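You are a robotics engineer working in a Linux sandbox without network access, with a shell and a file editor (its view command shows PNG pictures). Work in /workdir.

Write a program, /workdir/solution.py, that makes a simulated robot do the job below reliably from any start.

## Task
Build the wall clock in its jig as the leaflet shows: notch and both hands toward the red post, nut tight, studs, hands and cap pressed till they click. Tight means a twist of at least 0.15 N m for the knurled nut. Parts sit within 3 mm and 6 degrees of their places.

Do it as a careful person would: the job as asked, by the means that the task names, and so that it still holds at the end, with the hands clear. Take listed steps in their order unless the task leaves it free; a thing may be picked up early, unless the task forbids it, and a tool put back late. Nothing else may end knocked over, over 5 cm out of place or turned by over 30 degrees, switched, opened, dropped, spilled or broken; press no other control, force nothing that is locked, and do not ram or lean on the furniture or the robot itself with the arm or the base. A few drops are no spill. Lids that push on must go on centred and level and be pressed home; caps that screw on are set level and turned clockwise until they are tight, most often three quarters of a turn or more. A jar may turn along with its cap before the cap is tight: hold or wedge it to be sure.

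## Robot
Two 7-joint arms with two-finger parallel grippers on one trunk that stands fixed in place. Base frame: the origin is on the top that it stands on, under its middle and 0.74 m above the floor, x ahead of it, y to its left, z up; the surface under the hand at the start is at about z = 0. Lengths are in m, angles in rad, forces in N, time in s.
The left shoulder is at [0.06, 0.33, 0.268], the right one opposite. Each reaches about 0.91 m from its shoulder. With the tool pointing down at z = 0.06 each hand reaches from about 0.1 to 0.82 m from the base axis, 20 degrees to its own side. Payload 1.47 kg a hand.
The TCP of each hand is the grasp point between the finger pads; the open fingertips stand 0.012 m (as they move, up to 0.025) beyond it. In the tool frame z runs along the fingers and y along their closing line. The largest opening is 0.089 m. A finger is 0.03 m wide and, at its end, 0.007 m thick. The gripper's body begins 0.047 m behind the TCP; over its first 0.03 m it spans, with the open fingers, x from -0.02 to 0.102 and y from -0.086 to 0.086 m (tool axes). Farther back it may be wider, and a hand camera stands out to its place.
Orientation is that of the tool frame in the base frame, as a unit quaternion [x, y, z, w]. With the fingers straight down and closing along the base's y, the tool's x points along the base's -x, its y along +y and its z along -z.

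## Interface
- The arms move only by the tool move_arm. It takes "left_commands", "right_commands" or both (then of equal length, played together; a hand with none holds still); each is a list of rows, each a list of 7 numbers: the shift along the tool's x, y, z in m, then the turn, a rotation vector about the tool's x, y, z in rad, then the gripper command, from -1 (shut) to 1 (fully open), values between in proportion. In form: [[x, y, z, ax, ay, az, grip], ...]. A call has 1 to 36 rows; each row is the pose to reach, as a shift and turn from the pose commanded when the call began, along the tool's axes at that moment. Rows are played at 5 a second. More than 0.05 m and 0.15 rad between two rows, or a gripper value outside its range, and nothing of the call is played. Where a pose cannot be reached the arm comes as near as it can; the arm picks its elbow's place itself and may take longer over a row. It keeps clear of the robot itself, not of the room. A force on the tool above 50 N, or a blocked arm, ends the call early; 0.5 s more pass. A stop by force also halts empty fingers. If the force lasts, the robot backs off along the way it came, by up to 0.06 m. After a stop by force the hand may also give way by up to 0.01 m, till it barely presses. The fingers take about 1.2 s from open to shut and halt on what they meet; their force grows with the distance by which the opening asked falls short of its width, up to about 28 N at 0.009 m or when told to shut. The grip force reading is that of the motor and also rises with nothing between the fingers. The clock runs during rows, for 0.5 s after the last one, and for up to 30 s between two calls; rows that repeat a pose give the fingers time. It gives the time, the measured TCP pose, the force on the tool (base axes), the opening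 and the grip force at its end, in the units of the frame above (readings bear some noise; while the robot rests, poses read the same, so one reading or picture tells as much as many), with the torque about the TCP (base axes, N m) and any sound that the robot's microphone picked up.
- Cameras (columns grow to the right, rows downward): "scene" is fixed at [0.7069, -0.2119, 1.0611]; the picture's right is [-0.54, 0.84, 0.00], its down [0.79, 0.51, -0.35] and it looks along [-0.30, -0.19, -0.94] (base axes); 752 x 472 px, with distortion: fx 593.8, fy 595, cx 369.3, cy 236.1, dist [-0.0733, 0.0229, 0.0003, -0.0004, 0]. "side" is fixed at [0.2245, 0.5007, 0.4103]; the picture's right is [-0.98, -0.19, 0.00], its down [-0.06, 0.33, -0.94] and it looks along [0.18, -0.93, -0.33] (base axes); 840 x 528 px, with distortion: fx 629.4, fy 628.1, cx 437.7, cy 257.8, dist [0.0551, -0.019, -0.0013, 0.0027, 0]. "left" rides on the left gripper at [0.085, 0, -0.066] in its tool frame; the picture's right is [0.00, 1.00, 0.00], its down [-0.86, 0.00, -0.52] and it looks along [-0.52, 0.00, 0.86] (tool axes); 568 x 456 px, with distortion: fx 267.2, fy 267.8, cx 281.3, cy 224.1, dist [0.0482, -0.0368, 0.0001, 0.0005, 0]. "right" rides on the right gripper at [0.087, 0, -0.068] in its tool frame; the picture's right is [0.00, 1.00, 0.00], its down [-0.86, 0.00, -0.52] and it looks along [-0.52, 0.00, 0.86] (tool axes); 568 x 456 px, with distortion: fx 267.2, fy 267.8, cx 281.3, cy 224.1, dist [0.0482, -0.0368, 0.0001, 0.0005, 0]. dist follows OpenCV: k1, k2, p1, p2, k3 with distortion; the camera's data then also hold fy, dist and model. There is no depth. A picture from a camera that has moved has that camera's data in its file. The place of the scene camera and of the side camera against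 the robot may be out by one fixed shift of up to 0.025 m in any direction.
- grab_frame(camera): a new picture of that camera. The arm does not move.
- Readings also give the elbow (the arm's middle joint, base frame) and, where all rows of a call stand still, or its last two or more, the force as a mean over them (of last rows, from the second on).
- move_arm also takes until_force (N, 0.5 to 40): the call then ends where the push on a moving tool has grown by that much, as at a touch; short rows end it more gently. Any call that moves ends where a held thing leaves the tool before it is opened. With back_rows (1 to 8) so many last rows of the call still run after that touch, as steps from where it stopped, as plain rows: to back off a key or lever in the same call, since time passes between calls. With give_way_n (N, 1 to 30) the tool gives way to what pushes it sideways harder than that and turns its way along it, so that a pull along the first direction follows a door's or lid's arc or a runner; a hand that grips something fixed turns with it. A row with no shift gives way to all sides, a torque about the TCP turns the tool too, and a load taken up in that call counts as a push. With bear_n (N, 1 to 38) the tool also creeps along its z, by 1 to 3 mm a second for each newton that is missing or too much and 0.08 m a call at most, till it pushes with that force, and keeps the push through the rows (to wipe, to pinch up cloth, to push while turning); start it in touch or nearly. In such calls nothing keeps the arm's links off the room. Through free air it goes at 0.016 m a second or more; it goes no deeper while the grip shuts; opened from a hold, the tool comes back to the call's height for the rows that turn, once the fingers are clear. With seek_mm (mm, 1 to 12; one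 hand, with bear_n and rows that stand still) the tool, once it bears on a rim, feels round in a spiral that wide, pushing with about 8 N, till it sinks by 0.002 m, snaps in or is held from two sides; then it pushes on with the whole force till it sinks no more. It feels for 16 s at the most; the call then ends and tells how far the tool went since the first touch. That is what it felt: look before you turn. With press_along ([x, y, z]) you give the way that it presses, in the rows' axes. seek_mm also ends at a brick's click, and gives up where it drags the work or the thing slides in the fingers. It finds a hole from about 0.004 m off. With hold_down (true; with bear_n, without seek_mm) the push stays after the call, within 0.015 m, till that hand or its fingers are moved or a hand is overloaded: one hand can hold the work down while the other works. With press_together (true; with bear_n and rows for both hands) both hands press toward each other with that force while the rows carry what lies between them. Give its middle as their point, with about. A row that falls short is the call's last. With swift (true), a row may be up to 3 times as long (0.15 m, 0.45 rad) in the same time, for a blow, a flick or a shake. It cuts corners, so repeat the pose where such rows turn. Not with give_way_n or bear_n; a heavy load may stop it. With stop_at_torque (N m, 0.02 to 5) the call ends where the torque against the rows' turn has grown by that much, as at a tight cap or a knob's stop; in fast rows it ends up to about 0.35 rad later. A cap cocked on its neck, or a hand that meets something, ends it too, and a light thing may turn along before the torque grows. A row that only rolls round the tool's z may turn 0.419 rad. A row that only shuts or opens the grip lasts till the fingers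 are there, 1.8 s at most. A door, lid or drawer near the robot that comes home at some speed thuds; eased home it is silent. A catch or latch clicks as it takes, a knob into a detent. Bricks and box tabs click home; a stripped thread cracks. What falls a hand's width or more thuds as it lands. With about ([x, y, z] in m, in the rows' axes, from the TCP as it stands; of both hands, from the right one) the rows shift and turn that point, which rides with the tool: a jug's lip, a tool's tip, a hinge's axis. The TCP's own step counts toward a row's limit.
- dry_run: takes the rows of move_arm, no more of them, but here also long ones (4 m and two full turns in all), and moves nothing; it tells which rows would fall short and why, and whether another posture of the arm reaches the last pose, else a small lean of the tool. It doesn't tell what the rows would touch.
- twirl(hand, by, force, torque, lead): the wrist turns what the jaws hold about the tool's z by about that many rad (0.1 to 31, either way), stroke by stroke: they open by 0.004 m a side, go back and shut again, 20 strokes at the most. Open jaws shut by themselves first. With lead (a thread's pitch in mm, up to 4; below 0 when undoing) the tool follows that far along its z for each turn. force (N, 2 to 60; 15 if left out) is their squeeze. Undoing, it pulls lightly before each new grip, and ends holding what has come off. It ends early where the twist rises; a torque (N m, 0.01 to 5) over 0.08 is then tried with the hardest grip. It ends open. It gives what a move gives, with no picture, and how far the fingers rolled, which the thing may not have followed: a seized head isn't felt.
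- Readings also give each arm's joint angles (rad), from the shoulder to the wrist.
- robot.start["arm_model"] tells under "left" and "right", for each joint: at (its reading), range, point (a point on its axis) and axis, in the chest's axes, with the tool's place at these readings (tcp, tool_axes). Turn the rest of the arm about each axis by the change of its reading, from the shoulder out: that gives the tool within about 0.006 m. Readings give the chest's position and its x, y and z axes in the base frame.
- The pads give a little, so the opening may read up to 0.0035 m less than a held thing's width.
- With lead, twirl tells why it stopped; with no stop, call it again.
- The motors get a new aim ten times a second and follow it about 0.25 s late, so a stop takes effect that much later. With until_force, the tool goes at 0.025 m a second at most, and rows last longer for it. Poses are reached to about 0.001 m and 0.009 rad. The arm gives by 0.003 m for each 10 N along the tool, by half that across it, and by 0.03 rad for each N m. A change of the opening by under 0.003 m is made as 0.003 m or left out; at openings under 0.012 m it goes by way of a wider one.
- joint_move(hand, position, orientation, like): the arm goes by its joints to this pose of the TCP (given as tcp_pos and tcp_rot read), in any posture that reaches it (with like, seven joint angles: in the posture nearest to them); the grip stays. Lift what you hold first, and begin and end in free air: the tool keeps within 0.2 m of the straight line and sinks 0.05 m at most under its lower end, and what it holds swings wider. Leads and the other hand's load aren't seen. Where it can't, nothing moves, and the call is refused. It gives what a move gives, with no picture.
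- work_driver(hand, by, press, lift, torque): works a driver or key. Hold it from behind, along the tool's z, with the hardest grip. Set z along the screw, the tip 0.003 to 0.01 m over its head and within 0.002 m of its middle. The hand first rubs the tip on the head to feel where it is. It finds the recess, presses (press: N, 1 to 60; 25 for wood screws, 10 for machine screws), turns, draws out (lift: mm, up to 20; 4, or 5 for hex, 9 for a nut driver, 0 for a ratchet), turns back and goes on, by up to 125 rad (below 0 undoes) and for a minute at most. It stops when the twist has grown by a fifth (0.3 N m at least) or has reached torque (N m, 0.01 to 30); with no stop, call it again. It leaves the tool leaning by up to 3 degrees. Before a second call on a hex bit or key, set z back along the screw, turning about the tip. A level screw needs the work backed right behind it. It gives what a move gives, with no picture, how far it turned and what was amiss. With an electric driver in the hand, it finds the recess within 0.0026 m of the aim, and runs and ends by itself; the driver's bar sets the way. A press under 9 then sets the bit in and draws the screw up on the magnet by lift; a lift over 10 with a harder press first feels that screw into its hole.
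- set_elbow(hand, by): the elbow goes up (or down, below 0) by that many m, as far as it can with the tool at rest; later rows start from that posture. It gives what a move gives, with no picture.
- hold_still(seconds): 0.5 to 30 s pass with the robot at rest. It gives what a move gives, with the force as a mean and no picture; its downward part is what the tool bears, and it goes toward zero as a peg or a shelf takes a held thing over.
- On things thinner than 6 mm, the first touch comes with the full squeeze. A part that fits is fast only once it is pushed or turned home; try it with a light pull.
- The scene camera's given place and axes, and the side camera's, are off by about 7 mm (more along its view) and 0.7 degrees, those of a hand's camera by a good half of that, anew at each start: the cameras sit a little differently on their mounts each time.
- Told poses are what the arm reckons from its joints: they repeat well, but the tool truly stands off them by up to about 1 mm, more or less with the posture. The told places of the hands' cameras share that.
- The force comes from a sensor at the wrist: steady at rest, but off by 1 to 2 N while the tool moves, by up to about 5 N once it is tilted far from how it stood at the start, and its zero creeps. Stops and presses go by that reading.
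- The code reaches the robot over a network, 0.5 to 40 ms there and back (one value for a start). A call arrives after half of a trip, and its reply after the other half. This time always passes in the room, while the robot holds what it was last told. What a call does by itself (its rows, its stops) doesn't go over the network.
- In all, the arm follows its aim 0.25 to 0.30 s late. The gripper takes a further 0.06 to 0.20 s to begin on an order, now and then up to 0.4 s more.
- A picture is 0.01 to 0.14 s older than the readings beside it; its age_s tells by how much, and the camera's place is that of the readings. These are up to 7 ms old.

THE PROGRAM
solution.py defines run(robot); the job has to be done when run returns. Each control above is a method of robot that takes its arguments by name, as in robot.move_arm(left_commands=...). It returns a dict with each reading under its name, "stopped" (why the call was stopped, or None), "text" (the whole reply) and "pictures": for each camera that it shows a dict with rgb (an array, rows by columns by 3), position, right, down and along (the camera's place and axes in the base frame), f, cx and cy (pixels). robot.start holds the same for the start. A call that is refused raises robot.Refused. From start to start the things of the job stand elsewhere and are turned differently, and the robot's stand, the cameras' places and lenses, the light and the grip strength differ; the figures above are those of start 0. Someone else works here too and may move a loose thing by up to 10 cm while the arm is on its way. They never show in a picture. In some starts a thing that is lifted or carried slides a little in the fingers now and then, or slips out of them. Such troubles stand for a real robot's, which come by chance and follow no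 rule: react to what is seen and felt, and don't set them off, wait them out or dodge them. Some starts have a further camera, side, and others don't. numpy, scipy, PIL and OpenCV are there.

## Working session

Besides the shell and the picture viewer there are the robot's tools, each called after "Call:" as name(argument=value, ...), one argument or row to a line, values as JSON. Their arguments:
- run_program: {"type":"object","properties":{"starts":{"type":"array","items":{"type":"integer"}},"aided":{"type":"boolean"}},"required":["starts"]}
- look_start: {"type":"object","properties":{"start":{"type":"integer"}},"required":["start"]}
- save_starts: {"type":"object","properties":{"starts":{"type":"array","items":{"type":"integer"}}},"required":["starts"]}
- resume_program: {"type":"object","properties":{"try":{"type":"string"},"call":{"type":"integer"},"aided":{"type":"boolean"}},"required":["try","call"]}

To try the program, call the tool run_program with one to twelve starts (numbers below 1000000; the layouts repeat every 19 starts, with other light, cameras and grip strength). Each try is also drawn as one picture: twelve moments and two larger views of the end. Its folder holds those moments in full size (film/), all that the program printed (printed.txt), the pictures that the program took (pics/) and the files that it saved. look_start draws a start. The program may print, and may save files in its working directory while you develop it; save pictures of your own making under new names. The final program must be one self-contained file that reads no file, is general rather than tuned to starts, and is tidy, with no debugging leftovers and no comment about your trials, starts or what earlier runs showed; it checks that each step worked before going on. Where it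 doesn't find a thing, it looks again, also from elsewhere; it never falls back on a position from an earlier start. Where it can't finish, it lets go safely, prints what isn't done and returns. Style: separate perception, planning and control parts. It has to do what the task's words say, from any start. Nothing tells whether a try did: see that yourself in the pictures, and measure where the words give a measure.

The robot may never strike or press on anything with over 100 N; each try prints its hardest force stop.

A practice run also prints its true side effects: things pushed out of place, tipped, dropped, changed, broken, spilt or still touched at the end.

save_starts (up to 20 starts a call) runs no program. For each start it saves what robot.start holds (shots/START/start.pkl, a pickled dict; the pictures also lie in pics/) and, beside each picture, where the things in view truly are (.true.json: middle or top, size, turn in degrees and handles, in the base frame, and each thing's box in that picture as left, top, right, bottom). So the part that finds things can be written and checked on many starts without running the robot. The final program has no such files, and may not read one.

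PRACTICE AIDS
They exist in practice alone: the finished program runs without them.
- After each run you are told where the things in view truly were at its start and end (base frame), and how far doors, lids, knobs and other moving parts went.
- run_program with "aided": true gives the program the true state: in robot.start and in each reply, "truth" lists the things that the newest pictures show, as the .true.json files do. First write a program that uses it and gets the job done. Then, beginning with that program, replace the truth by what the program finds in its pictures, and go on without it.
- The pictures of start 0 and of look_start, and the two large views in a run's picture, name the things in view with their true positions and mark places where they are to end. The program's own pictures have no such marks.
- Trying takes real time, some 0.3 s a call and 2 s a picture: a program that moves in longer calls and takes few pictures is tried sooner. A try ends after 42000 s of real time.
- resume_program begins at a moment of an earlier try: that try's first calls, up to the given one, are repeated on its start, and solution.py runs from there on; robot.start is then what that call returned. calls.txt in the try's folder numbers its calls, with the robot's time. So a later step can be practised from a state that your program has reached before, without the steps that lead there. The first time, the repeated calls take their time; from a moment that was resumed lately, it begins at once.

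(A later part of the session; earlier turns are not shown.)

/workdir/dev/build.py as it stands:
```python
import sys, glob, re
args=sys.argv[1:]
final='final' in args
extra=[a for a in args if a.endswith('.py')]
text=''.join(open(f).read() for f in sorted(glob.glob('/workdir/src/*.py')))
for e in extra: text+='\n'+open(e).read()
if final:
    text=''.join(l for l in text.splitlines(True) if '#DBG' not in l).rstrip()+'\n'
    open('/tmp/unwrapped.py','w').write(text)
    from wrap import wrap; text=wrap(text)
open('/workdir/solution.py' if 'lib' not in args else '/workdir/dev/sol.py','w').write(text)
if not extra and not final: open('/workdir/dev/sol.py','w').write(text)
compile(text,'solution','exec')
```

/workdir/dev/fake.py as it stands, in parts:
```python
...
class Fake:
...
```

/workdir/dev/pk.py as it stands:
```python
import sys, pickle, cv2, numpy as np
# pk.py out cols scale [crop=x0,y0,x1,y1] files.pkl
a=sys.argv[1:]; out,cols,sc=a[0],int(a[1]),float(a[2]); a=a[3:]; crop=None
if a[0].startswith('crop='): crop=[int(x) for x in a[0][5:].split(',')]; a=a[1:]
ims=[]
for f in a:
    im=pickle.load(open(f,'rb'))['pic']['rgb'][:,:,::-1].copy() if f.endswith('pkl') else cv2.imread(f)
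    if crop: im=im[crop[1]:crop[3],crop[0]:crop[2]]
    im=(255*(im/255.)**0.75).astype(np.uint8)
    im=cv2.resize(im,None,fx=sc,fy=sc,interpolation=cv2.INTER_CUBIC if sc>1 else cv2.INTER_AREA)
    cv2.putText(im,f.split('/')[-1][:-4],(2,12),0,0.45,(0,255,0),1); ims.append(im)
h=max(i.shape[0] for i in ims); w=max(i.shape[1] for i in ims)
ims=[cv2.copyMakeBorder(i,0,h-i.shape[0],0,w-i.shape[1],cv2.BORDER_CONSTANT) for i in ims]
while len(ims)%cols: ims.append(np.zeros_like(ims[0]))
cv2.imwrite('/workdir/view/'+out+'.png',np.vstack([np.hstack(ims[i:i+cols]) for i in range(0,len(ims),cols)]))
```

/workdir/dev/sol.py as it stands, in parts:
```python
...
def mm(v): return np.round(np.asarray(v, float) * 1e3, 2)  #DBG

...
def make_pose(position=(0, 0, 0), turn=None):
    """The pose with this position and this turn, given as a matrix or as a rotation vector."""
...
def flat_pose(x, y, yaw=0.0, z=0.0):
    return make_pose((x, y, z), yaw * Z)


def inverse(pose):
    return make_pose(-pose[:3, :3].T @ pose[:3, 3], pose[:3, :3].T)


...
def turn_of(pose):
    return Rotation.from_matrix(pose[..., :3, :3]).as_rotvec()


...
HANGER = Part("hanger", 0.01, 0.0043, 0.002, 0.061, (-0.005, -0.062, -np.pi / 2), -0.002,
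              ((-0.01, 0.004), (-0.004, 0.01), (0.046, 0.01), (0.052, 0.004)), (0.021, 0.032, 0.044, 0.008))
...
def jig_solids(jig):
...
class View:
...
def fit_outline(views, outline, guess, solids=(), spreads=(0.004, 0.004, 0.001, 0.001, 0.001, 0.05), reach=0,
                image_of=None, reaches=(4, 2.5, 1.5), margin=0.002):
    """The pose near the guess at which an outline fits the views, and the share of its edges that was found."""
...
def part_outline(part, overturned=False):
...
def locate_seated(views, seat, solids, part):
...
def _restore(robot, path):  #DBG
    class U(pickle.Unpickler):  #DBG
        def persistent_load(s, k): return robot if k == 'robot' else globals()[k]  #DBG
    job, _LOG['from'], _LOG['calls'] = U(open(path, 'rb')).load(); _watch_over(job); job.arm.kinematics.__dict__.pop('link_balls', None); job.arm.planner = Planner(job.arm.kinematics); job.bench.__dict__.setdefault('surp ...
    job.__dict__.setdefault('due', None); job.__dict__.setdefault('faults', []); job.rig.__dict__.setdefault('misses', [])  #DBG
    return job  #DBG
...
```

View /workdir/view/a.png

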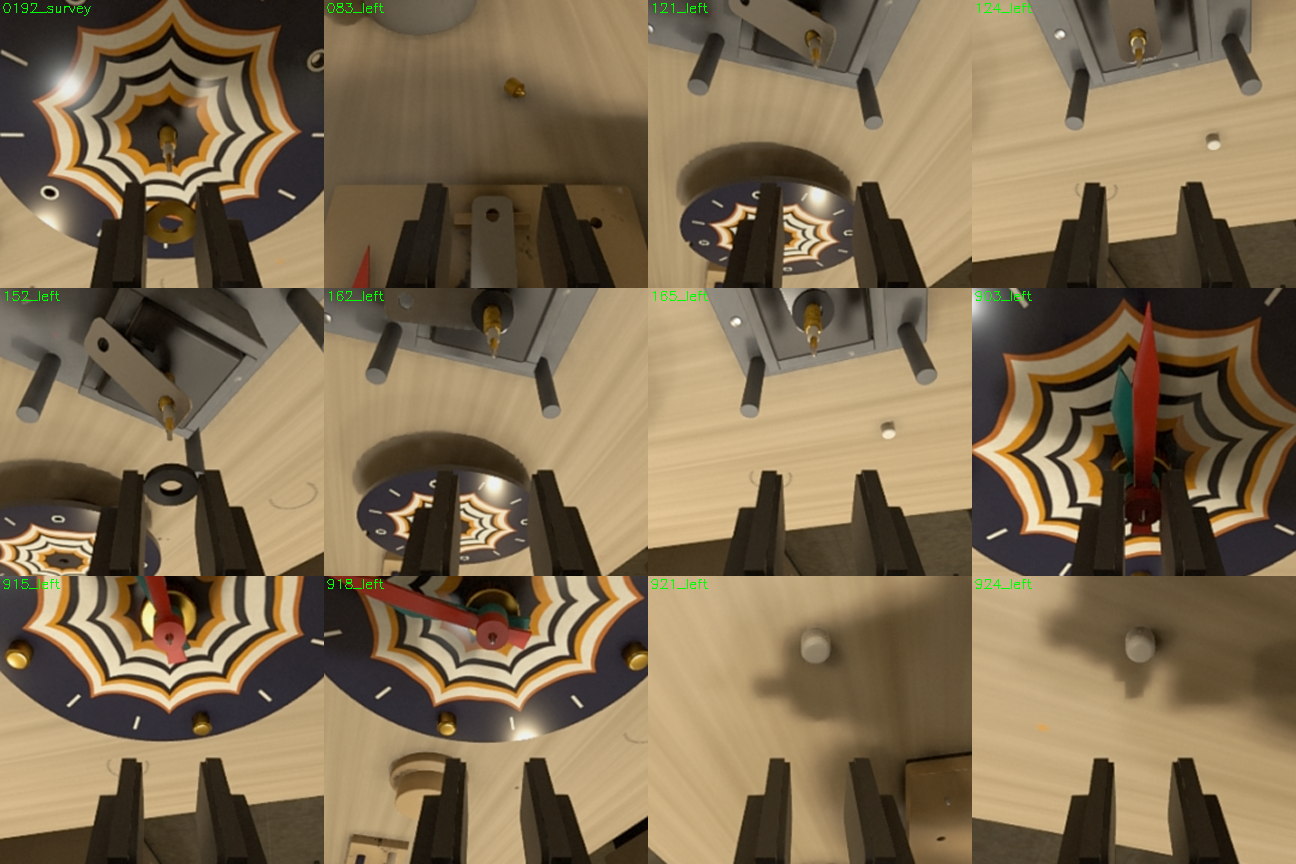

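```bash
cd /workdir; sed -n 1,100p src/20_perception.py; sed -n 150,245p src/24_search.py; sed -n 1,75p src/10_models.py
```

```text
# ======================================================================================================================
# Perception
# ======================================================================================================================

class View:
    """A picture and its camera. `mount` corrects the camera's told place; `tool` is the hand it rides on."""

    def __init__(self, picture, mount=np.eye(4), tool=None, opening=FULL_OPENING):
        self.image = np.asarray(picture["rgb"], np.float32)
        self.size = np.array(self.image.shape[1::-1])
        axes = np.array([picture["right"], picture["down"], picture["along"]], float).T
        self.told = make_pose(picture["position"], Rotation.from_matrix(axes).as_matrix())
        self.pose = self.told @ mount
        self.focal = np.array([picture["f"], picture.get("fy", picture["f"])], float)
        self.centre = np.array([picture["cx"], picture["cy"]], float)
        self.distortion = np.array(picture.get("dist", np.zeros(5)), float)
        self.tool, self.opening = tool, opening

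    @property
    def eye(self):
        return self.pose[:3, 3]

    def moved_to(self, tool):
        """The same hand camera with the tool elsewhere, to tell beforehand what it would see."""
        view = copy.copy(self)
        view.tool, view.pose = tool, tool @ inverse(self.tool) @ self.pose
        return view

    def remounted(self, mount):
        view = copy.copy(self)
        view.pose = self.told @ mount
        return view

    def project(self, points, pose=None):
        """Pixels of points in the base frame; those behind or far beside the camera land outside the picture."""
        pose = self.pose if pose is None else pose
        local = (np.asarray(points, float) - pose[:3, 3]) @ pose[:3, :3]
        depth = np.maximum(local[..., 2], np.hypot(local[..., 0], local[..., 1]) / 1.7 + 1e-9)
        x, y = local[..., 0] / depth, local[..., 1] / depth
        k1, k2, p1, p2, k3 = self.distortion
        square = x * x + y * y
        capped = np.minimum(square, 1.9)
        radial = 1 + capped * (k1 + capped * (k2 + capped * k3))
        return np.stack([x * radial + 2 * p1 * x * y + p2 * (square + 2 * x * x),
                         y * radial + 2 * p2 * x * y + p1 * (square + 2 * y * y)], -1) * self.focal + self.centre

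    def rays(self, pixels):
        pixels = np.asarray(pixels, float)
        flat = cv2.undistortPoints(((pixels - self.centre) / self.focal).reshape(-1, 1, 2), np.eye(3), self.distortion)
        return unit(np.c_[flat.reshape(-1, 2), np.ones(len(flat))] @ self.pose[:3, :3].T).reshape(*pixels.shape[:-1], 3)

    def on_level(self, pixels, height):
        rays = self.rays(pixels)
        return self.eye + rays * ((height - self.eye[2]) / np.minimum(rays[..., 2], -1e-6))[..., None]

    def scale(self, point):
        """Pixels per metre at a point."""
        return self.focal[0] / max((point - self.eye) @ self.pose[:3, 2], 0.02)

    @cached_property
    def cues(self):
        return colour_cues(self)

    def on_grid(self, cue, points, cell):
        """A colour cue at the points of a grid, averaged over cells of this size."""
        blur = 0.3 * cell * self.focal[0] / max(self.eye[2] * 1.2, 0.1)
        return sample(cv2.GaussianBlur(self.cues[cue], (0, 0), blur), self.project(points))

    def open_area(self, margin=0.002):
        """1 where the gripper does not stand in the picture, else 0."""
        area = np.ones(self.image.shape[:2], np.float32)
        if self.tool is not None:
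            balls = gripper_balls(self.opening)
            balls = balls[(balls[:, 2] > -0.08) & (balls[:, 0] < 0.03)]
            centres = place(self.tool, balls[:, :3])
            for centre, pixel, radius in zip(centres, self.project(centres), balls[:, 3]):
                cv2.circle(area, tuple(np.round(pixel).astype(int).tolist()),
                           int(1.1 * (radius + margin) * self.scale(centre)), 0, -1)
        return area

    def sees(self, points, solids, margin=0.002, growth=-0.0003):
        """Which points lie in the picture, with neither the gripper nor a solid in front."""
        points = np.asarray(points, float)
        return (sample(self.open_area(margin), self.project(points)) > 0.99) & ~hidden(solids, self.eye, points, growth)


def sample(image, pixels):
    """Interpolated values of an image at pixels of any shape; 0 outside."""
    flat = np.asarray(pixels, np.float32).reshape(-1, 2)
    padding = ((0, -len(flat) % 512), (0, 0))
    padded = np.pad(flat, padding).reshape(-1, 512, 2) if len(flat) else np.zeros((1, 1, 2), "f")
    values = cv2.remap(image, padded, None, cv2.INTER_LINEAR, borderMode=cv2.BORDER_CONSTANT)
    return values.reshape(-1, *image.shape[2:])[:len(flat)].reshape(*np.shape(pixels)[:-1], *image.shape[2:])


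# ----------------------------------------------------------------------------------------------------------------------
# Fitting the edges of a known shape to pictures
# ----------------------------------------------------------------------------------------------------------------------

class Outline:
    ground = cv2.dilate(np.where(seen, cv2.erode(np.where(seen, cue, 9), window), -9), window)
    return cv2.GaussianBlur(np.minimum(cue - np.maximum(ground, 0.3), 0.45) * seen, (0, 0), 0.003 / cell)


def cap_cue(colours, seen, cell):
    """How much whiter a disc of the cap's size is than anything round it."""
    cue = np.log(colours[..., 2] + 10)
    radius = np.hypot(*np.mgrid[-6:7, -6:7]) * cell
    inside = cv2.erode(cue, (radius < 0.0035).astype(np.uint8))
    around = cv2.dilate(np.where(seen, cv2.blur(cue, (3, 3)), 0), (np.abs(radius - 0.011) < 0.0012).astype(np.uint8))
    return cv2.dilate(np.clip(inside - around, -0.05, 0.3), np.ones((2, 2), np.uint8))


def part_cue(part, colours, seen, cell):
    """How much a spot stands out from the surface round it in the way that a flat part does."""
    filled = np.where(seen[..., None], colours, np.median(colours[seen], 0) if seen.any() else 0)
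    ground = cv2.medianBlur(filled.astype(np.uint8), round(0.05 / cell) | 1)
    red, green, blue = np.moveaxis(np.log((colours + 10) / (ground + 10.0)), -1, 0)
    odd = np.max([np.hypot(red - green, blue - green) / 0.25 - 0.3, green / 0.3 - 0.6, -green / 0.5 - 1.6], 0)
    redness = np.log((colours[..., 0] + 10) / (colours[..., 1] + 10))
    own = {HANGER: (0.45 - np.abs(redness)) / 0.15, RUBBER: -green / 0.5 - 0.5,
           BRASS: (yellowness(colours) - 0.3) / 0.15, HOUR: -redness / 0.4 - 0.3, MINUTE: redness / 0.35 - 1.7}[part]
    return np.clip(np.minimum(odd, own), 0, 1)


def cue_map(views, grid, cue, solids):
    """A cue at the points of a square grid, averaged over the views that see them."""
    cell = np.linalg.norm((grid[1, 0] - grid[0, 0])[:2])
    coarse = grid[1::3, 1::3]
    total, count = np.zeros((2, *grid.shape[:2]))
    for view in views:
        seen = view.sees(coarse, solids, 0.004, 0.002) & (np.linalg.norm(coarse - view.eye, axis=-1) < 0.5)
        seen = cv2.resize(seen.astype("f"), grid.shape[1::-1]) > 0.99
        weight = seen / np.linalg.norm(grid - view.eye, axis=-1) ** 2
        total += weight * cue(sample(view.image, view.project(grid)), seen, cell)
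        count += weight
    return total / (count + 2)


def peaks(strength, least):
    """The places of the peaks of a map, the highest first."""
    places = np.argwhere((strength == ndimage.maximum_filter(strength, 11)) & (strength > least))
    return sorted(map(tuple, places), key=lambda index: -strength[index])


def match_part(views, grid, solids, part):
    """The poses on the surface of a grid at which a flat part's shape stands out, the best first."""
    oddness = cue_map(views, grid + 0.003 * Z, partial(part_cue, part), solids)
    down, across = (grid[1, 0] - grid[0, 0]) * (1, 1, 0), (grid[0, 1] - grid[0, 0]) * (1, 1, 0)
    steps = np.arange(-int(0.06 / np.linalg.norm(down)), int(0.06 / np.linalg.norm(down)) + 1)
    offsets = steps[:, None, None] * down + steps[:, None] * across
    yaws, scores = np.radians(np.arange(0, 360, 6)) if part.blade else [0.0], []
    for yaw in yaws:
        x, y, _ = np.moveaxis(place(flat_pose(*part.middle[:2], -yaw), offsets), -1, 0)
        inside = (part.margin(x, y) < 0) & (np.hypot(x, y) > part.hole)
        around = np.abs(part.margin(x, y) - 0.005) < 0.002
        scores.append(cv2.filter2D(oddness, -1, inside / inside.sum() - around / around.sum(), borderType=cv2.BORDER_CONSTANT))
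    best, turns = np.max(scores, 0), np.argmax(scores, 0)
    _LOG['odd'] = (oddness, best); log('match', np.round([best[index] for index in peaks(best, 0.1)[:5]], 2))  #DBG
    return [flat_pose(*grid[index][:2], yaws[turns[index]], grid[index][2]) @ flat_pose(-part.middle[0], 0) for index in peaks(best, 0.2)]


def locate_part(views, guess, solids, part):
    """The pose of a flat part that may lean, or lie end for end or overturned, and the share of its edges found."""
    spreads = (0.004, 0.004, 0.005, 0.05 if part.blade else 0.15, 0.15, 0.1 if part.blade else 1e-6)
    guesses = [guess, guess @ flat_pose(2 * part.middle[0], 0, np.pi)] if part is HANGER else [guess]
    guesses += [guess @ make_pose(part.height * Z, np.pi * X)] * (part in (HOUR, MINUTE))
    if not part.blade:
        guesses += [guess @ make_pose(0.004 * Z, 0.35 * heading(yaw)) for yaw in np.arange(6) * np.pi / 3]
    fits = [best_fit(views, part_outline(part, trial[2, 2] < 0), [trial], spreads, solids) for trial in guesses]
    log('fits', [round(fit[1], 2) for fit in fits])  #DBG
    return max(fits, key=lambda fit: fit[1])


def locate_seated(views, seat, solids, part):
    """The pose of a part on the shaft, where it may be turned or hang cocked, and the share of its edges found."""
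    spreads = (0.001, 0.001, 0.002, 1e-6, *((0.05, 0.08) if part.blade else (1e-6, 1e-6)))
    fits = [fit_outline(views, part_outline(part), seat, solids, spreads, 4)]
    if fits[0][1] < 0.55:
        turns = np.arange(45) * np.pi / 22.5 if part.blade else [0.0]
        guesses = [seat @ flat_pose(0, 0, turn, lift) @ make_pose(turn=45 * lift * bool(part.blade) * Y)
                   for turn in turns for lift in (0.0, 0.004, 0.008, 0.012)]
        others = [fit_outline(views, part_outline(part), guess, solids, spreads, 4) for guess in guesses]
        fits += [fit for fit in others if fit[1] > 0.55]
    return max(fits, key=lambda fit: fit[1])


def shows_rubber(view, pose):
    """Whether the rubber washer lies at this pose: its edges show there, and it is far darker than the rest."""
    pose, support = fit_outline([view], part_outline(RUBBER), pose, (), (0.002, 0.001, 0.002, 0.03, 0.1, 1e-6), 4, margin=0.0)
    shade = np.median(sample(view.image, view.project(place(pose, ring(0.0075, RUBBER.height)))))
    log('rubber', support, shade / np.median(view.image))  #DBG
    return support > 0.3 and shade < 0.45 * np.median(view.image)


def find_items(views, grid, solids, wanted, known):
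# ----------------------------------------------------------------------------------------------------------------------
# Dimensions. The jig's frame lies on the table under the shaft, with x toward the red post.
# ----------------------------------------------------------------------------------------------------------------------

PLATE_LOW, PLATE_HIGH = (-0.07, -0.07, 0.0), (0.115, 0.07, 0.01)
POSTS = [(x, y) for x in (-0.055, 0.055) for y in (-0.055, 0.055)]
POST_RADIUS, POST_TOP = 0.0059, 0.0663
RED_POST, RED_POST_RADIUS, RED_POST_TOP = (0.098, 0.0), 0.0039, 0.08
HOUSING_HALF, POCKET_HALF, HOUSING_TOP = 0.0358, 0.0288, 0.057
MOVEMENT_HALF, MOVEMENT_TOP = 0.028, 0.061
SHAFT_STEPS = [(0.004, 0.085), (0.0027, 0.093), (0.0018, 0.1), (0.0012, 0.105)]  # radius and top of each step
SHAFT_TIP = SHAFT_STEPS[-1][1]

BOARD_HALF, BOARD_TOP, RIDGE_TOP = (0.08, 0.125), 0.014, 0.022
BOARD_HOLES = [(-0.058, y) for y in (0.052, 0.0, -0.052, -0.104)]
RIDGES = [((0.052, y), 0.003) for y in (0.102, 0.058, -0.01, -0.052)]  # middle and half width; all are 0.036 long
RIDGES += [((-0.005, y), 0.005) for y in (0.1, 0.048)] + [((-0.005, y), 0.003) for y in (-0.063, -0.103)]

FACE_RADIUS, FACE_THICKNESS = 0.1, 0.006
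NOTCH_ROOT, NOTCH_HALF_WIDTH = 0.093, 0.005
STUD_HOLES = [0.08 * heading(quarter * np.pi / 2) for quarter in range(4)]
STAND_RADIUS, STAND_TOP = 0.045, 0.04

LEAFLET_HALF_WIDTH, LEAFLET_TOP, LEAFLET_SLOPE = 0.21, 0.265, 0.62  # its frame lies under its lower edge


@dataclass(frozen=True)
class Part:
    """A part that goes on the shaft. Its frame lies in its underside, at the hole, with x toward its long end."""
    name: str
    radius: float
    hole: float
    height: float
    seat: float  # height of its underside in the finished clock
    slot: tuple = None  # x, y and yaw on the parts board
    tips: float = 0.0  # how high above its underside the fingertips should stand
    blade: tuple = ()  # half of the outline of its long end
    grips: tuple = (0.0,)  # the places along its x where it can be taken, the best first

    @property
    def middle(self):
        return np.array([np.mean([x for x, _ in self.blade]) if self.blade else 0.0, 0.0, self.height / 2])

    @property
    def corners(self):
        hub = [self.radius * heading(angle) + z * Z for angle in np.arange(12) * np.pi / 6 for z in (0, self.height)]
        return np.array(hub + [(x, side * y, z) for x, y in self.blade for side in (-1, 1) for z in (0, 0.002)])

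    def underside(self, pose):
        return place(pose, self.corners)[:, 2].min()

    def margin(self, x, y):
        """About how far points in its plane lie outside its outline."""
        margin = np.hypot(x, y) - self.radius
        if not self.blade:
            return margin
        xs, ys = zip(*self.blade)
        return np.minimum(margin, np.max([np.abs(y) - np.interp(x, xs, ys), xs[0] - x, x - xs[-1]], 0))


HANGER = Part("hanger", 0.01, 0.0043, 0.002, 0.061, (-0.005, -0.062, -np.pi / 2), -0.002,
              ((-0.01, 0.004), (-0.004, 0.01), (0.046, 0.01), (0.052, 0.004)), (0.021, 0.032, 0.044, 0.008))
RUBBER = Part("rubber washer", 0.0105, 0.0044, 0.003, 0.063, (-0.005, 0.1, 0.0), -0.002)
BRASS = Part("brass washer", 0.01, 0.0043, 0.002, 0.072, (-0.005, 0.048, 0.0), -0.003)
NUT = Part("nut", 0.0125, 0.004, 0.009, 0.074)
HOUR = Part("hour hand", 0.007, 0.0026, 0.007, 0.086, (0.052, 0.09, -np.pi / 2), 0.001,
            ((-0.015, 0.0043), (0.004, 0.003), (0.036, 0.0055), (0.051, 0.0)))
MINUTE = Part("minute hand", 0.007, 0.00175, 0.007, 0.093, (0.052, -0.02, -np.pi / 2), 0.001,
              ((-0.015, 0.0043), (0.004, 0.003), (0.05, 0.004), (0.071, 0.0)))
CAP = Part("cap", 0.0065, 0.0015, 0.011, 0.1)
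FACE = Part("clock face", FACE_RADIUS, 0.0046, FACE_THICKNESS, 0.066)
BOARD_PARTS = (HANGER, RUBBER, BRASS, HOUR, MINUTE)
SKEW_LIMIT = np.radians(5.5)
```

```bash
cd /workdir; P=runs/044_start106/pics; python3 dev/pk.py a 3 1.3 crop=120,0,450,330 $P/121_left.png $P/124_left.png $P/826_left.png $P/846_left.png $P/849_left.png $P/852_left.png $P/870_left.png $P/873_left.png $P/823_left.png; sed -n 50,92p runs/044_start106/calls.txt | tr '\n' ';'; echo; sed -n 765,830p runs/044_start106/calls.txt | tr '\n' ';'; cat dev/t74.py | head -40
```

```text
50 86.3 s grab_frame;51 88.2 s joint_move;52 89.2 s hold_still;53 89.2 s grab_frame;54 94.1 s joint_move;55 95.1 s hold_still;56 95.1 s grab_frame;57 97.2 s joint_move;58 98.2 s hold_still;59 98.2 s grab_frame;60 100.0 s move_arm;61 103.6 s joint_move;62 104.7 s joint_move;63 104.7 s dry_run;64 105.7 s hold_still;65 105.7 s grab_frame;66 107.9 s move_arm;67 108.9 s hold_still;68 108.9 s grab_frame;69 109.0 s grab_frame;70 110.2 s move_arm;71 111.3 s move_arm;72 113.5 s move_arm;73 114.8 s move_arm;74 115.8 s hold_still;75 117.0 s move_arm;76 117.8 s move_arm;77 120.5 s joint_move;78 120.5 s dry_run;79 121.5 s hold_still;80 122.7 s move_arm;81 123.8 s move_arm;82 125.0 s move_arm;83 129.5 s move_arm;84 131.3 s move_arm;85 132.5 s move_arm;86 133.7 s move_arm;87 135.6 s move_arm;88 136.8 s move_arm;89 138.0 s move_arm;90 139.1 s move_arm;91 143.8 s move_arm;92 144.9 s move_arm;
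765 1204.5 s grab_frame;766 1207.4 s move_arm;767 1208.4 s hold_still;768 1208.4 s grab_frame;769 1209.6 s move_arm;770 1210.7 s move_arm;771 1211.9 s move_arm;772 1214.1 s move_arm;773 1215.4 s move_arm;774 1216.4 s hold_still;775 1217.6 s move_arm;776 1218.4 s move_arm;777 1221.5 s joint_move;778 1221.5 s dry_run;779 1222.5 s hold_still;780 1223.7 s move_arm;781 1224.8 s move_arm;782 1226.0 s move_arm;783 1227.2 s move_arm;784 1231.2 s move_arm;785 1238.6 s move_arm;786 1239.6 s hold_still;787 1239.6 s grab_frame;788 1241.3 s move_arm;789 1242.3 s hold_still;790 1242.3 s grab_frame;791 1243.5 s move_arm;792 1244.5 s hold_still;793 1244.5 s grab_frame;794 1245.8 s move_arm;795 1246.9 s move_arm;796 1248.1 s move_arm;797 1249.3 s move_arm;798 1250.4 s move_arm;799 1251.6 s move_arm;800 1252.8 s move_arm;801 1253.9 s move_arm;802 1255.1 s move_arm;803 1256.2 s move_arm;804 1257.4 s move_arm;805 1258.6 s move_arm;806 1260.3 s move_arm;807 1261.8 s move_arm;808 1262.8 s move_arm;809 1264.1 s joint_move;810 1265.1 s hold_still;811 1265.1 s grab_frame;812 1267.0 s joint_move;813 1268.0 s hold_still;814 1268.0 s grab_frame;815 1271.8 s move_arm;816 1274.0 s joint_move;817 1276.0 s joint_move;818 1276.0 s dry_run;819 1277.0 s hold_still;820 1277.0 s grab_frame;821 1279.9 s move_arm;822 1280.9 s hold_still;823 1280.9 s grab_frame;824 1282.1 s move_arm;825 1284.3 s move_arm;826 1285.6 s move_arm;827 1286.6 s hold_still;828 1288.0 s move_arm;829 1288.7 s move_arm;830 1290.2 s joint_move;from off import *
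for d in sorted(glob.glob('/workdir/runs/039*')+glob.glob('/workdir/runs/04*')):
    k=int(d.split('start')[1])%19; out=d[14:]
    for st in (4,6):
        job=sol._restore(Fake(k),d+'/state_%02d.pk'%st); b=job.bench; n0=sol._LOG['calls']
        f=[f for f in sorted(glob.glob(d+'/0*hover.pkl')) if int(f.split('/')[-1][:4])>n0][0]
        T=inverse(b.board)@pickle.load(open(f,'rb'))['tool']
        out+=' yaw %4d z %.1f'%(np.degrees(yaw_of(T)),1e3*(T[2,3]-.025-TIP))
    print(out)
```

View /workdir/view/a.png

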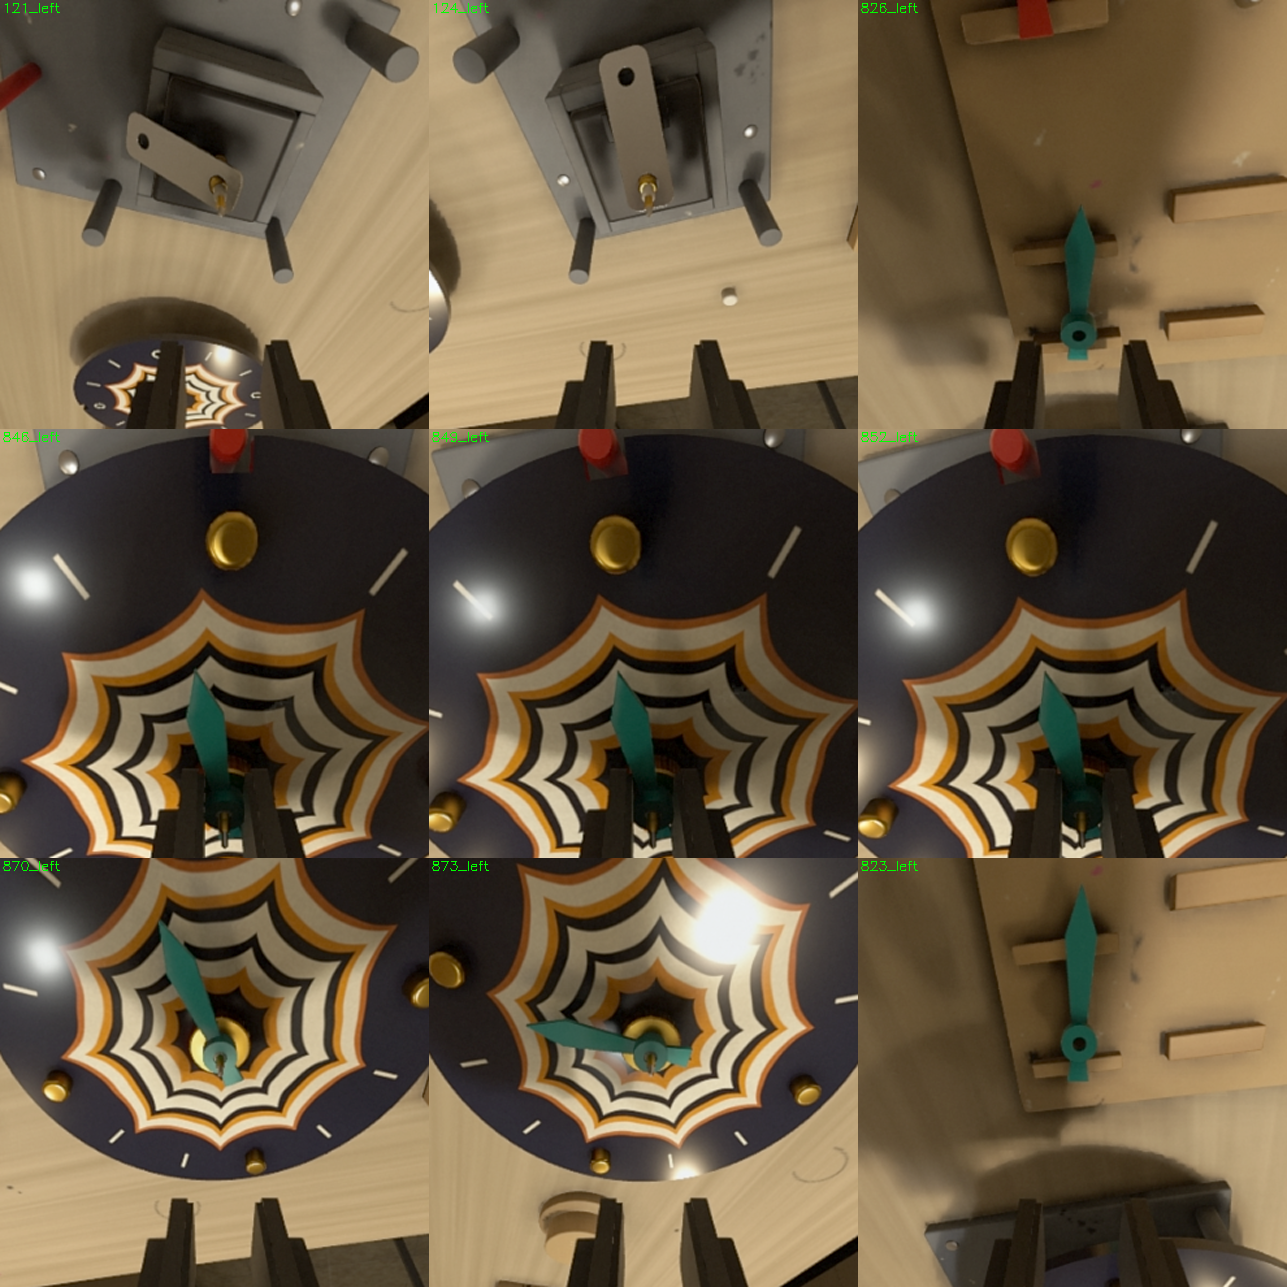

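```bash
cd /workdir/dev; cat off.py fake.py; python3 build.py lib; cat > png.py.tmp <<'EOF'
EOF
rm png.py.tmp; cat > frompng.py <<'EOF'
from off import *
import json, cv2
def loader(devrun, pngrun):
    ex=next(d for d in (pickle.load(open(f,'rb')) for f in sorted(glob.glob(devrun+'/0*.pkl'))[::-1]) if d['tool'] is not None)
    cam=inverse(ex['tool'])@View(ex['pic']).told
    def load(n,w=0.03):
        f=[f for f in glob.glob(pngrun+'/pics/%03d_*.png'%n) if 'scene' not in f][0]
        pic=json.load(open(f[:-4]+'.json')); pic['rgb']=cv2.imread(f)[:,:,::-1]
        return View(pic,ex['mount'],View(pic).told@inverse(cam),w)
    return load
EOF
cat > t75.py <<'EOF'
from frompng import *
R='/workdir/runs/'
load=loader(R+'045_start106',R+'044_start106')
job=sol._restore(Fake(106%19),R+'045_start106/state_03.pk'); b=job.bench
for ns in ((121,124),(162,165)):
  views=[load(n,.026) for n in ns]
  seat=b.seat(HANGER); solids=jig_solids(b.shaft)[3:4]
  pose,sup=locate_seated(views,seat,solids,HANGER); e=inverse(seat)@pose; print(ns,sup,mm(e[:3,3]),np.degrees(turn_of(e)))
  for turn in (-12,-8,-4,0,4,8,12):
    for tilt in (0,-0.12):
        pose,sup=fit_outline(views,part_outline(HANGER),seat@flat_pose(0,0,np.radians(turn))@make_pose(turn=tilt*Y),solids,(.001,.001,.002,.05,.08,.08),4); e=inverse(seat)@pose
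        print('  ',turn,tilt,round(sup,2),mm(e[:3,3]),np.degrees(turn_of(e)).round(1))
EOF
python3 t75.py
```

```text
from dv import *
def tp(t,dy=0,z=0): return flat_pose(t['centre'][0],t['centre'][1],np.radians(t['yaw']+dy),z)
class Fake:
    def __init__(s,k): s.start=pickle.load(open(f'/workdir/shots/{k}/start.pkl','rb'))
def world(k):
    T=tr.truth(k); b=Bench(tjig(k)); r=Fake(k)
    if k==16:
        vs=[View(p,tool=Arm(r,c).pose if c in('left','right') else None) for c,p in r.start['pictures'].items()]
        b.jig=b.shaft=max((search([v],JIG_MARKS,(-.1,-.85),(.9,.85),np.radians([-45,-135]))[0] for v in vs),key=lambda x:x[0])[1]
    arm=min((Arm(r,s) for s in ('left','right')),key=lambda a:np.linalg.norm(a.kinematics.shoulder-b.jig[:3,3]))
    b.board=tp(T['parts board'][0],90) if 'parts board' in T else b.jig@flat_pose(0,-.25)
    b.leaflet=tp(T['leaflet'][0],90)@flat_pose(-.0935,0) if 'leaflet' in T else b.jig@flat_pose(.2,0)
    b.face=tp(T['poured clock face'][0],90,.0465); b.stand=b.face[:2,3]
    b.waiting={p:b.board@flat_pose(*p.slot,RIDGE_TOP) for p in BOARD_PARTS}
    sh=arm.kinematics.shoulder*(1,-1,1); b.other_arm=[Column(sh,.1,0,.37)]
    for n,B in (('hour stud',STUD_BODY),('knurled nut',NUT_BODY),('white cap',CAP_BODY)):
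        for t in T.get(n,[]):
            c=np.array(t['centre']); tl=np.radians(t['tilt']); y=np.radians(t['yaw'])
            if B is NUT_BODY and tl>.3:
                so=[jig_solids(b.jig)[0],board_solids(b.board)[0]]; q=c*(1,1,0)+.005*Z; g=[distance_to(so,q+1e-4*a)-distance_to(so,q) for a in (X,Y)]; y=np.arctan2(g[1],g[0])
            ax=heading(y)*np.sin(tl)+Z*np.cos(tl)
            b.loose.append(Item(B,axis_pose(B,c+(.003*ax if B is STUD_BODY else 0),ax)))
    return Rig(arm,b)
import sys; sys.path.insert(0,'/workdir/dev')
import pickle, truth as tr
ns={'__name__':'x'}
exec(''.join(open('/workdir/dev/'+f).read() for f in ('sol.py','aid.py','aid2.py')),ns); ns['log']=lambda *a:None
globals().update({k:v for k,v in ns.items() if not k.startswith('__')})
class Fake:
    def __init__(s,k):
        s.start=pickle.load(open(f'/workdir/shots/{k}/start.pkl','rb')); s.start['truth']=[{**t,'name':n} for n,v in tr.truth(k).items() for t in v]
def aid(k):
    s=Aid2(Fake(k)); s.solids.append(Box.spanning(s.board,(-.025,-.115,0),(.07,.11,.029))); return s
(121, 124) 0.970954356846473 [ 0.59 -0.31 21.7 ] [ 0.0718 35.9267  0.2596]
   -12 0 0.17 [-1.01  1.21 -1.18] [ -0.1   7.1 -10.9]
   -12 -0.12 0.14 [-1.15  1.06 -2.96] [ -1.4  -1.5 -13.3]
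   -8 0 0.33 [-0.23  0.31  4.79] [ 3.1 10.8 -1.1]
   -8 -0.12 0.35 [-1.33  2.24  2.48] [ 2.   4.  -4.3]
   -4 0 0.34 [-0.17  0.29  4.94] [ 2.8  9.9 -1. ]
   -4 -0.12 0.33 [-0.96  0.3   5.26] [ 0.9  7.9 -1.1]
   0 0 0.36 [-0.78  0.23  5.84] [ 0.3  8.3 -0.9]
   0 -0.12 0.33 [-0.19  0.26  3.36] [ 1.3  7.  -0.9]
   4 0 0.28 [0.78 0.1  5.8 ] [ 0.1  1.7 -0.8]
   4 -0.12 0.3 [-0.08  0.03  6.  ] [-1.1 -7.5 -1. ]
   8 0 0.28 [2.03 0.03 5.56] [ 1.1 -5.1 -0.6]
   8 -0.12 0.18 [ 0.84 -0.14  0.67] [  2.1 -10.6   6.9]
   12 0 0.14 [-1.04 -0.72  0.62] [ 0.4 -0.  10.8]
   12 -0.12 0.15 [-1.7  -1.36  0.64] [ 0.6 -7.4 10.7]
(162, 165) 0.6307053941908713 [1.03 0.06 7.27] [-0.3582  5.4854  8.2743]
   -12 0 0.3 [0.32 0.23 6.32] [ 1.2  7.2 -9.7]
   -12 -0.12 0.29 [0.25 0.1  5.08] [  2.1  -5.3 -10.3]
   -8 0 0.29 [0.23 0.27 6.05] [ 0.9  7.5 -9.4]
   -8 -0.12 0.35 [0.33 0.1  4.75] [-0.2 -9.5 -7.3]
   -4 0 0.37 [-0.02  0.24  4.87] [ 2.1  3.  -1.5]
   -4 -0.12 0.35 [-0.03  0.31  4.52] [ 1.7  1.5 -1.8]
   0 0 0.35 [0.01 0.18 4.92] [ 1.7  3.1 -1.4]
   0 -0.12 0.6 [-0.09  0.28  3.97] [  4.7 -11.5   2.4]
   4 0 0.78 [0.94 0.64 4.62] [9.6 3.1 7.6]
   4 -0.12 0.81 [0.36 0.66 4.24] [9.7 2.  7.5]
   8 0 0.78 [0.94 0.64 4.57] [9.7 2.9 7.7]
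   8 -0.12 0.77 [0.92 0.72 4.27] [9.8 2.4 7.6]
   12 0 0.78 [0.95 0.63 4.55] [9.6 2.9 7.7]
   12 -0.12 0.83 [0.22 0.5  4.54] [9.6 2.5 7.7]
```

```bash
cd /workdir; for r in runs/0*/; do [ -f $r/log.txt ] || continue; echo -n "$(basename $r) "; grep -E "seated hanger" $r/log.txt | sed -E 's/.*seated hanger //; s/ +/ /g; s/([0-9]\.[0-9]{1})[0-9]+/\1/g' | tr '\n' '|'; echo; done | awk 'NF>1' | cut -c1-200
```

```text
036_start21 [-0.3 0.0 1.7] [-0. 0.6 0.7] 0.9|
036_start22 [ 0.3 -0.4 1.0] [-0. -0.1 -0.2] 0.9|
036_start30 [0.8 0.0 1.1] [-0. 0.2 -0.2] 0.9|
036_start32 [-0.3 -0.6 0.1] [-0. -0.8 0.2] 0.9|
036_start33 [ 0.2 0.4 -0.2] [-0. -1.0 -0.0 ] 0.9|
036_start34 [0.4 0.0 0.5] [ 0. -0.3 0.0] 0.9|
036_start35 [ 0.5 -0.0 0.5] [-0. 0.1 -0.1] 0.9|
036_start36 [-0.0 -0.0 0.4] [-0. 0.2 -0.1] 0.9|
036_start37 [ 0.5 -0.3 -0.1] [-0. -0.6 -0.4] 0.9|
036_start45 [-0.7 0.1 3.2] [0. 0.2 0.9] 0.7|
036_start48 [0.5 0.2 0.8] [ 0. -0.2 -1.3] 0.9|
039_start31 [ 0.1 -0.1 -0.1] [-0. -0.6 0.0] 0.9|
039_start4 [0.1 0.5 0.1] [-0. -0.6 0.2] 0.9|
040_start26 [-0.1 0.4 0.5] [-0. -0.1 -0.6] 0.9|
040_start29 [-0.6 0.3 0.6] [ 0. -0.0 0.5] 0.9|
040_start32 [ 0.1 -0.1 0.1] [-0. 0.5 0.0] 0.9|
040_start33 [-0.0 -0.1 1.4] [0. 0.9 1.8] 0.8|
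040_start37 [-0.1 -0.1 0.1] [-0. -0.5 0.3] 0.9|
040_start45 [-0.5 -0.3 0.7] [-0. 0.2 -0.1] 0.9|
043_start39 [ 0.7 -0.5 1.5] [-0. -0.8 -1.1] 0.8|
043_start40 [-0.3 0.0 0.5] [-0. -0.5 0.3] 0.9|
043_start41 [ 0.0 -0.0 2.3] [-0. 0.9 -1.6] 0.7|
043_start43 [-0.1 -0.5 0.7 ] [-0. -0.1 0.5] 0.9|
043_start44 [ 0.6 -0.1 0.5] [-0. 0.0 0.4] 0.9|
043_start53 [-0.6 -0.2 0.4] [-0. -0.4 0.2] 0.9|
043_start54 [0.6 0.6 0.1] [-0. 0.0 0.1] 0.9|
043_start55 [-0.1 -0.1 0.7] [-0. -0.1 -0.4] 0.9|
045_start102 [-0.1 0.1 0.2] [-0. 0.2 -0.7] 0.9|
045_start106 [0.5 0.0 0.5] [ 0. -0.0 -0.0] 0.9|
045_start108 [-0.7 -0.3 1. ] [-0. -0.1 0.3] 0.9|
```

```bash
cd /workdir; for r in runs/0*/; do [ -f $r/log.txt ] || continue; echo -n "$(basename $r) "; awk '/STEP 13/{p=1} /STEP 15/{p=0} p' $r/log.txt | grep -E "in hand|  seek|heard: snap|seated" | sed -E 's/.*in hand (.).*\[ *([-0-9.e]+) +([-0-9.e]+) +([-0-9.e]+) *\] \[.*/\1:\3,\4/; s/.*  seek.*/SEEK/; s/.*seek_mm.*snap.*/SEEKSNAP/; s/.*snap.*/snap/; s/.*seated.*\[.* ([-0-9.e]+) *\] .*/=\1/; s/([0-9]\.[0-9]{1})[0-9]+/\1/g' | tr '\n' ' '; echo; done | awk 'NF>1' | cut -c1-200; ls runs/044_start108/pics/*.png | xargs -n1 basename | sed 's/_left.png//' | sort -n | awk '$1>800' | tr '\n' ' '; sed -n 800,850p runs/044_start108/calls.txt | tr '\n' ';'
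```

```text
036_start21 SEEK h:-1.5,0.5 snap =0.4 m:-0.4,1.0 snap =0.9 
036_start22 h:0.3,-0.0 snap =-0.3 m:0.4,-1.0 snap =-1.1 
036_start30 SEEK h:-0.4,-0.1 snap =0.4 m:-0.5,0.1 snap =0.2 
036_start31 h:0.2,-0.0 snap =0.1 m:-1.3,6.1 m:-1.2,0.1 snap =0.0 
036_start33 h:-1.5,-1.1 snap =-0.8 SEEK m:-2.0,-0.1 snap =0.0 
036_start34 h:-1.3,-0.3 snap =-0.2 m:-1.4,0.3 snap =0.3 
036_start35 h:-1.0,-0.4 =-0.0 snap =1.6 m:0.3,-1.0 snap =-1.2 
036_start36 SEEK h:0.5,0.3 snap =0.4 SEEK m:-0.1,0.0 snap =0.1 
036_start37 h:1.4,-6.3 h:1.3,0.0 snap =-1.7 m:0.1,0.3 snap =0.1 
036_start48 h:-0.9,-0.4 snap =-0.1 m:-1.4,0.2 snap =0.5 
039_start31 h:0.9,-4.8 h:0.7,-0.1 snap =-0.1 SEEK m:-0.3,-0.7 snap =-0.8 
039_start4 h:-0.2,-1.0 snap =-1.0 m:-0.8,0.0 snap =-0.3 
040_start26 h:0.0,0.0 snap =-0.3 SEEK m:-0.6,1.1 snap =0.1 
040_start29 SEEK h:-1.3,0.4 snap =0.2 SEEK m:-0.6,6.3 m:-1.2,-0.1 snap =0.4 
040_start32 h:-0.8,-0.3 snap =-0.0 m:-0.7,-0.4 snap =-0.3 
040_start33 SEEK h:-0.7,0.2 snap =0.4 SEEK m:-0.2,-1.3 snap =-0.7 
040_start37 SEEK h:-0.2,-0.2 =-2.0 =-1.1 snap =-2.3 m:-1.0,5.5 m:-1.0,0.1 snap =0.8 
040_start45 SEEK h:-1.2,0.2 snap =0.7 m:-1.4,0.7 snap =0.5 
043_start39 h:0.1,-0.8 snap =-0.7 SEEK m:-1.0,-0.2 snap =-0.1 
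043_start40 SEEK h:-0.5,0.1 snap =0.1 m:-1.1,0.3 snap =0.3 
043_start41 SEEK h:-2.7,-0.9 snap =0.0 m:-0.6,-0.8 snap =-0.8 
043_start43 h:0.3,0.1 snap =-0.0 SEEK m:0.2,0.3 snap =0.4 
043_start44 h:0.3,-0.2 snap =-0.5 m:-0.6,-1.4 snap =-0.5 
043_start53 h:-1.4,0.5 snap =0.5 m:-0.6,0.5 snap =0.4 
043_start54 SEEK h:-0.4,-0.0 snap =0.0 SEEK m:-0.8,-0.8 snap =-1.6 
043_start55 SEEK h:-1.3,0.1 snap =0.4 m:-1.1,-0.3 =-1.8 =0.2 snap =0.6 
045_start102 SEEK m:-0.6,0.4 snap =0.3 
045_start106 h:-1.2,-0.6 snap =-0.7 m:-0.5,0.8 snap =0.5 
045_start108 h:-1.2,0.6 snap =0.6 m:-0.6,0.3 snap =0.1 
801 807 810 821 824 827 830 833 836 844 847 864 867 870 873 876 879 881 884 887 890 893 896 898 901 904 908 913 916 918 921 926 930 934 937 941 945 949 953 957 960 963 965 969 973 978 982 986 990 993 996 1001 1006 1009 1011 1016 1020 1024 1029 1034 1039 1044 1049 1052 1056 1060 1063 1066 1069 1073 1077 1081 1084 1088 1092 1096 1100 1105 1108 1111 1113 1117 1121 1125 1129 1133 1137 1140 1143 1148 1153 1156 1158 1161 1165 1168 1174 1179 1183 1188 1193 1196 1200 1204 1207 1210 1213 1218 1221 1237 1240 1244 1247 1250 1253 1256 1258 1261 1264 1267 1270 1273 1275 1278 1281 1284 1287 1290 1292 1295 1298 1303 1308 1311 1317 1320 1333 1336 1339 1342 1345 1348 1351 1353 1356 1359 1362 1365 1368 1370 1373 1376 1379 1382 1385 1387 1390 1393 1398 1403 1406 1408 1411 1415 1419 1424 1428 1432 1435 1439 1443 1447 1450 1453 1455 1459 1463 1467 1471 1475 1479 1483 1487 1492 1497 1501 1503 1506 1510 1513 1518 1523 1527 1532 1537 1540 1544 1548 1551 1554 1557 1560 1563 800 1299.6 s move_arm;801 1305.8 s joint_move;802 1308.4 s joint_move;803 1308.4 s dry_run;804 1310.3 s move_arm;805 1313.2 s move_arm;806 1314.1 s move_arm;807 1315.2 s move_arm;808 1316.2 s move_arm;809 1317.4 s hold_still;810 1317.4 s grab_frame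;811 1320.3 s joint_move;812 1321.3 s hold_still;813 1321.3 s grab_frame;814 1323.1 s joint_move;815 1324.1 s hold_still;816 1324.1 s grab_frame;817 1327.7 s joint_move;818 1328.7 s hold_still;819 1328.7 s grab_frame;820 1330.1 s joint_move;821 1331.1 s hold_still;822 1331.1 s grab_frame;823 1333.0 s joint_move;824 1334.0 s hold_still;825 1334.0 s grab_frame;826 1335.4 s hold_still;827 1335.4 s grab_frame;828 1336.8 s joint_move;829 1337.8 s hold_still;830 1337.8 s grab_frame;831 1340.5 s joint_move;832 1341.5 s hold_still;833 1341.5 s grab_frame;834 1343.3 s joint_move;835 1344.3 s hold_still;836 1344.3 s grab_frame;837 1345.9 s joint_move;838 1346.9 s hold_still;839 1346.9 s grab_frame;840 1348.8 s joint_move;841 1349.8 s hold_still;842 1349.8 s grab_frame;843 1351.2 s hold_still;844 1351.2 s grab_frame;845 1352.7 s joint_move;846 1353.7 s hold_still;847 1353.7 s grab_frame;848 1355.5 s joint_move;849 1356.5 s hold_still;850 1356.5 s grab_frame;
```

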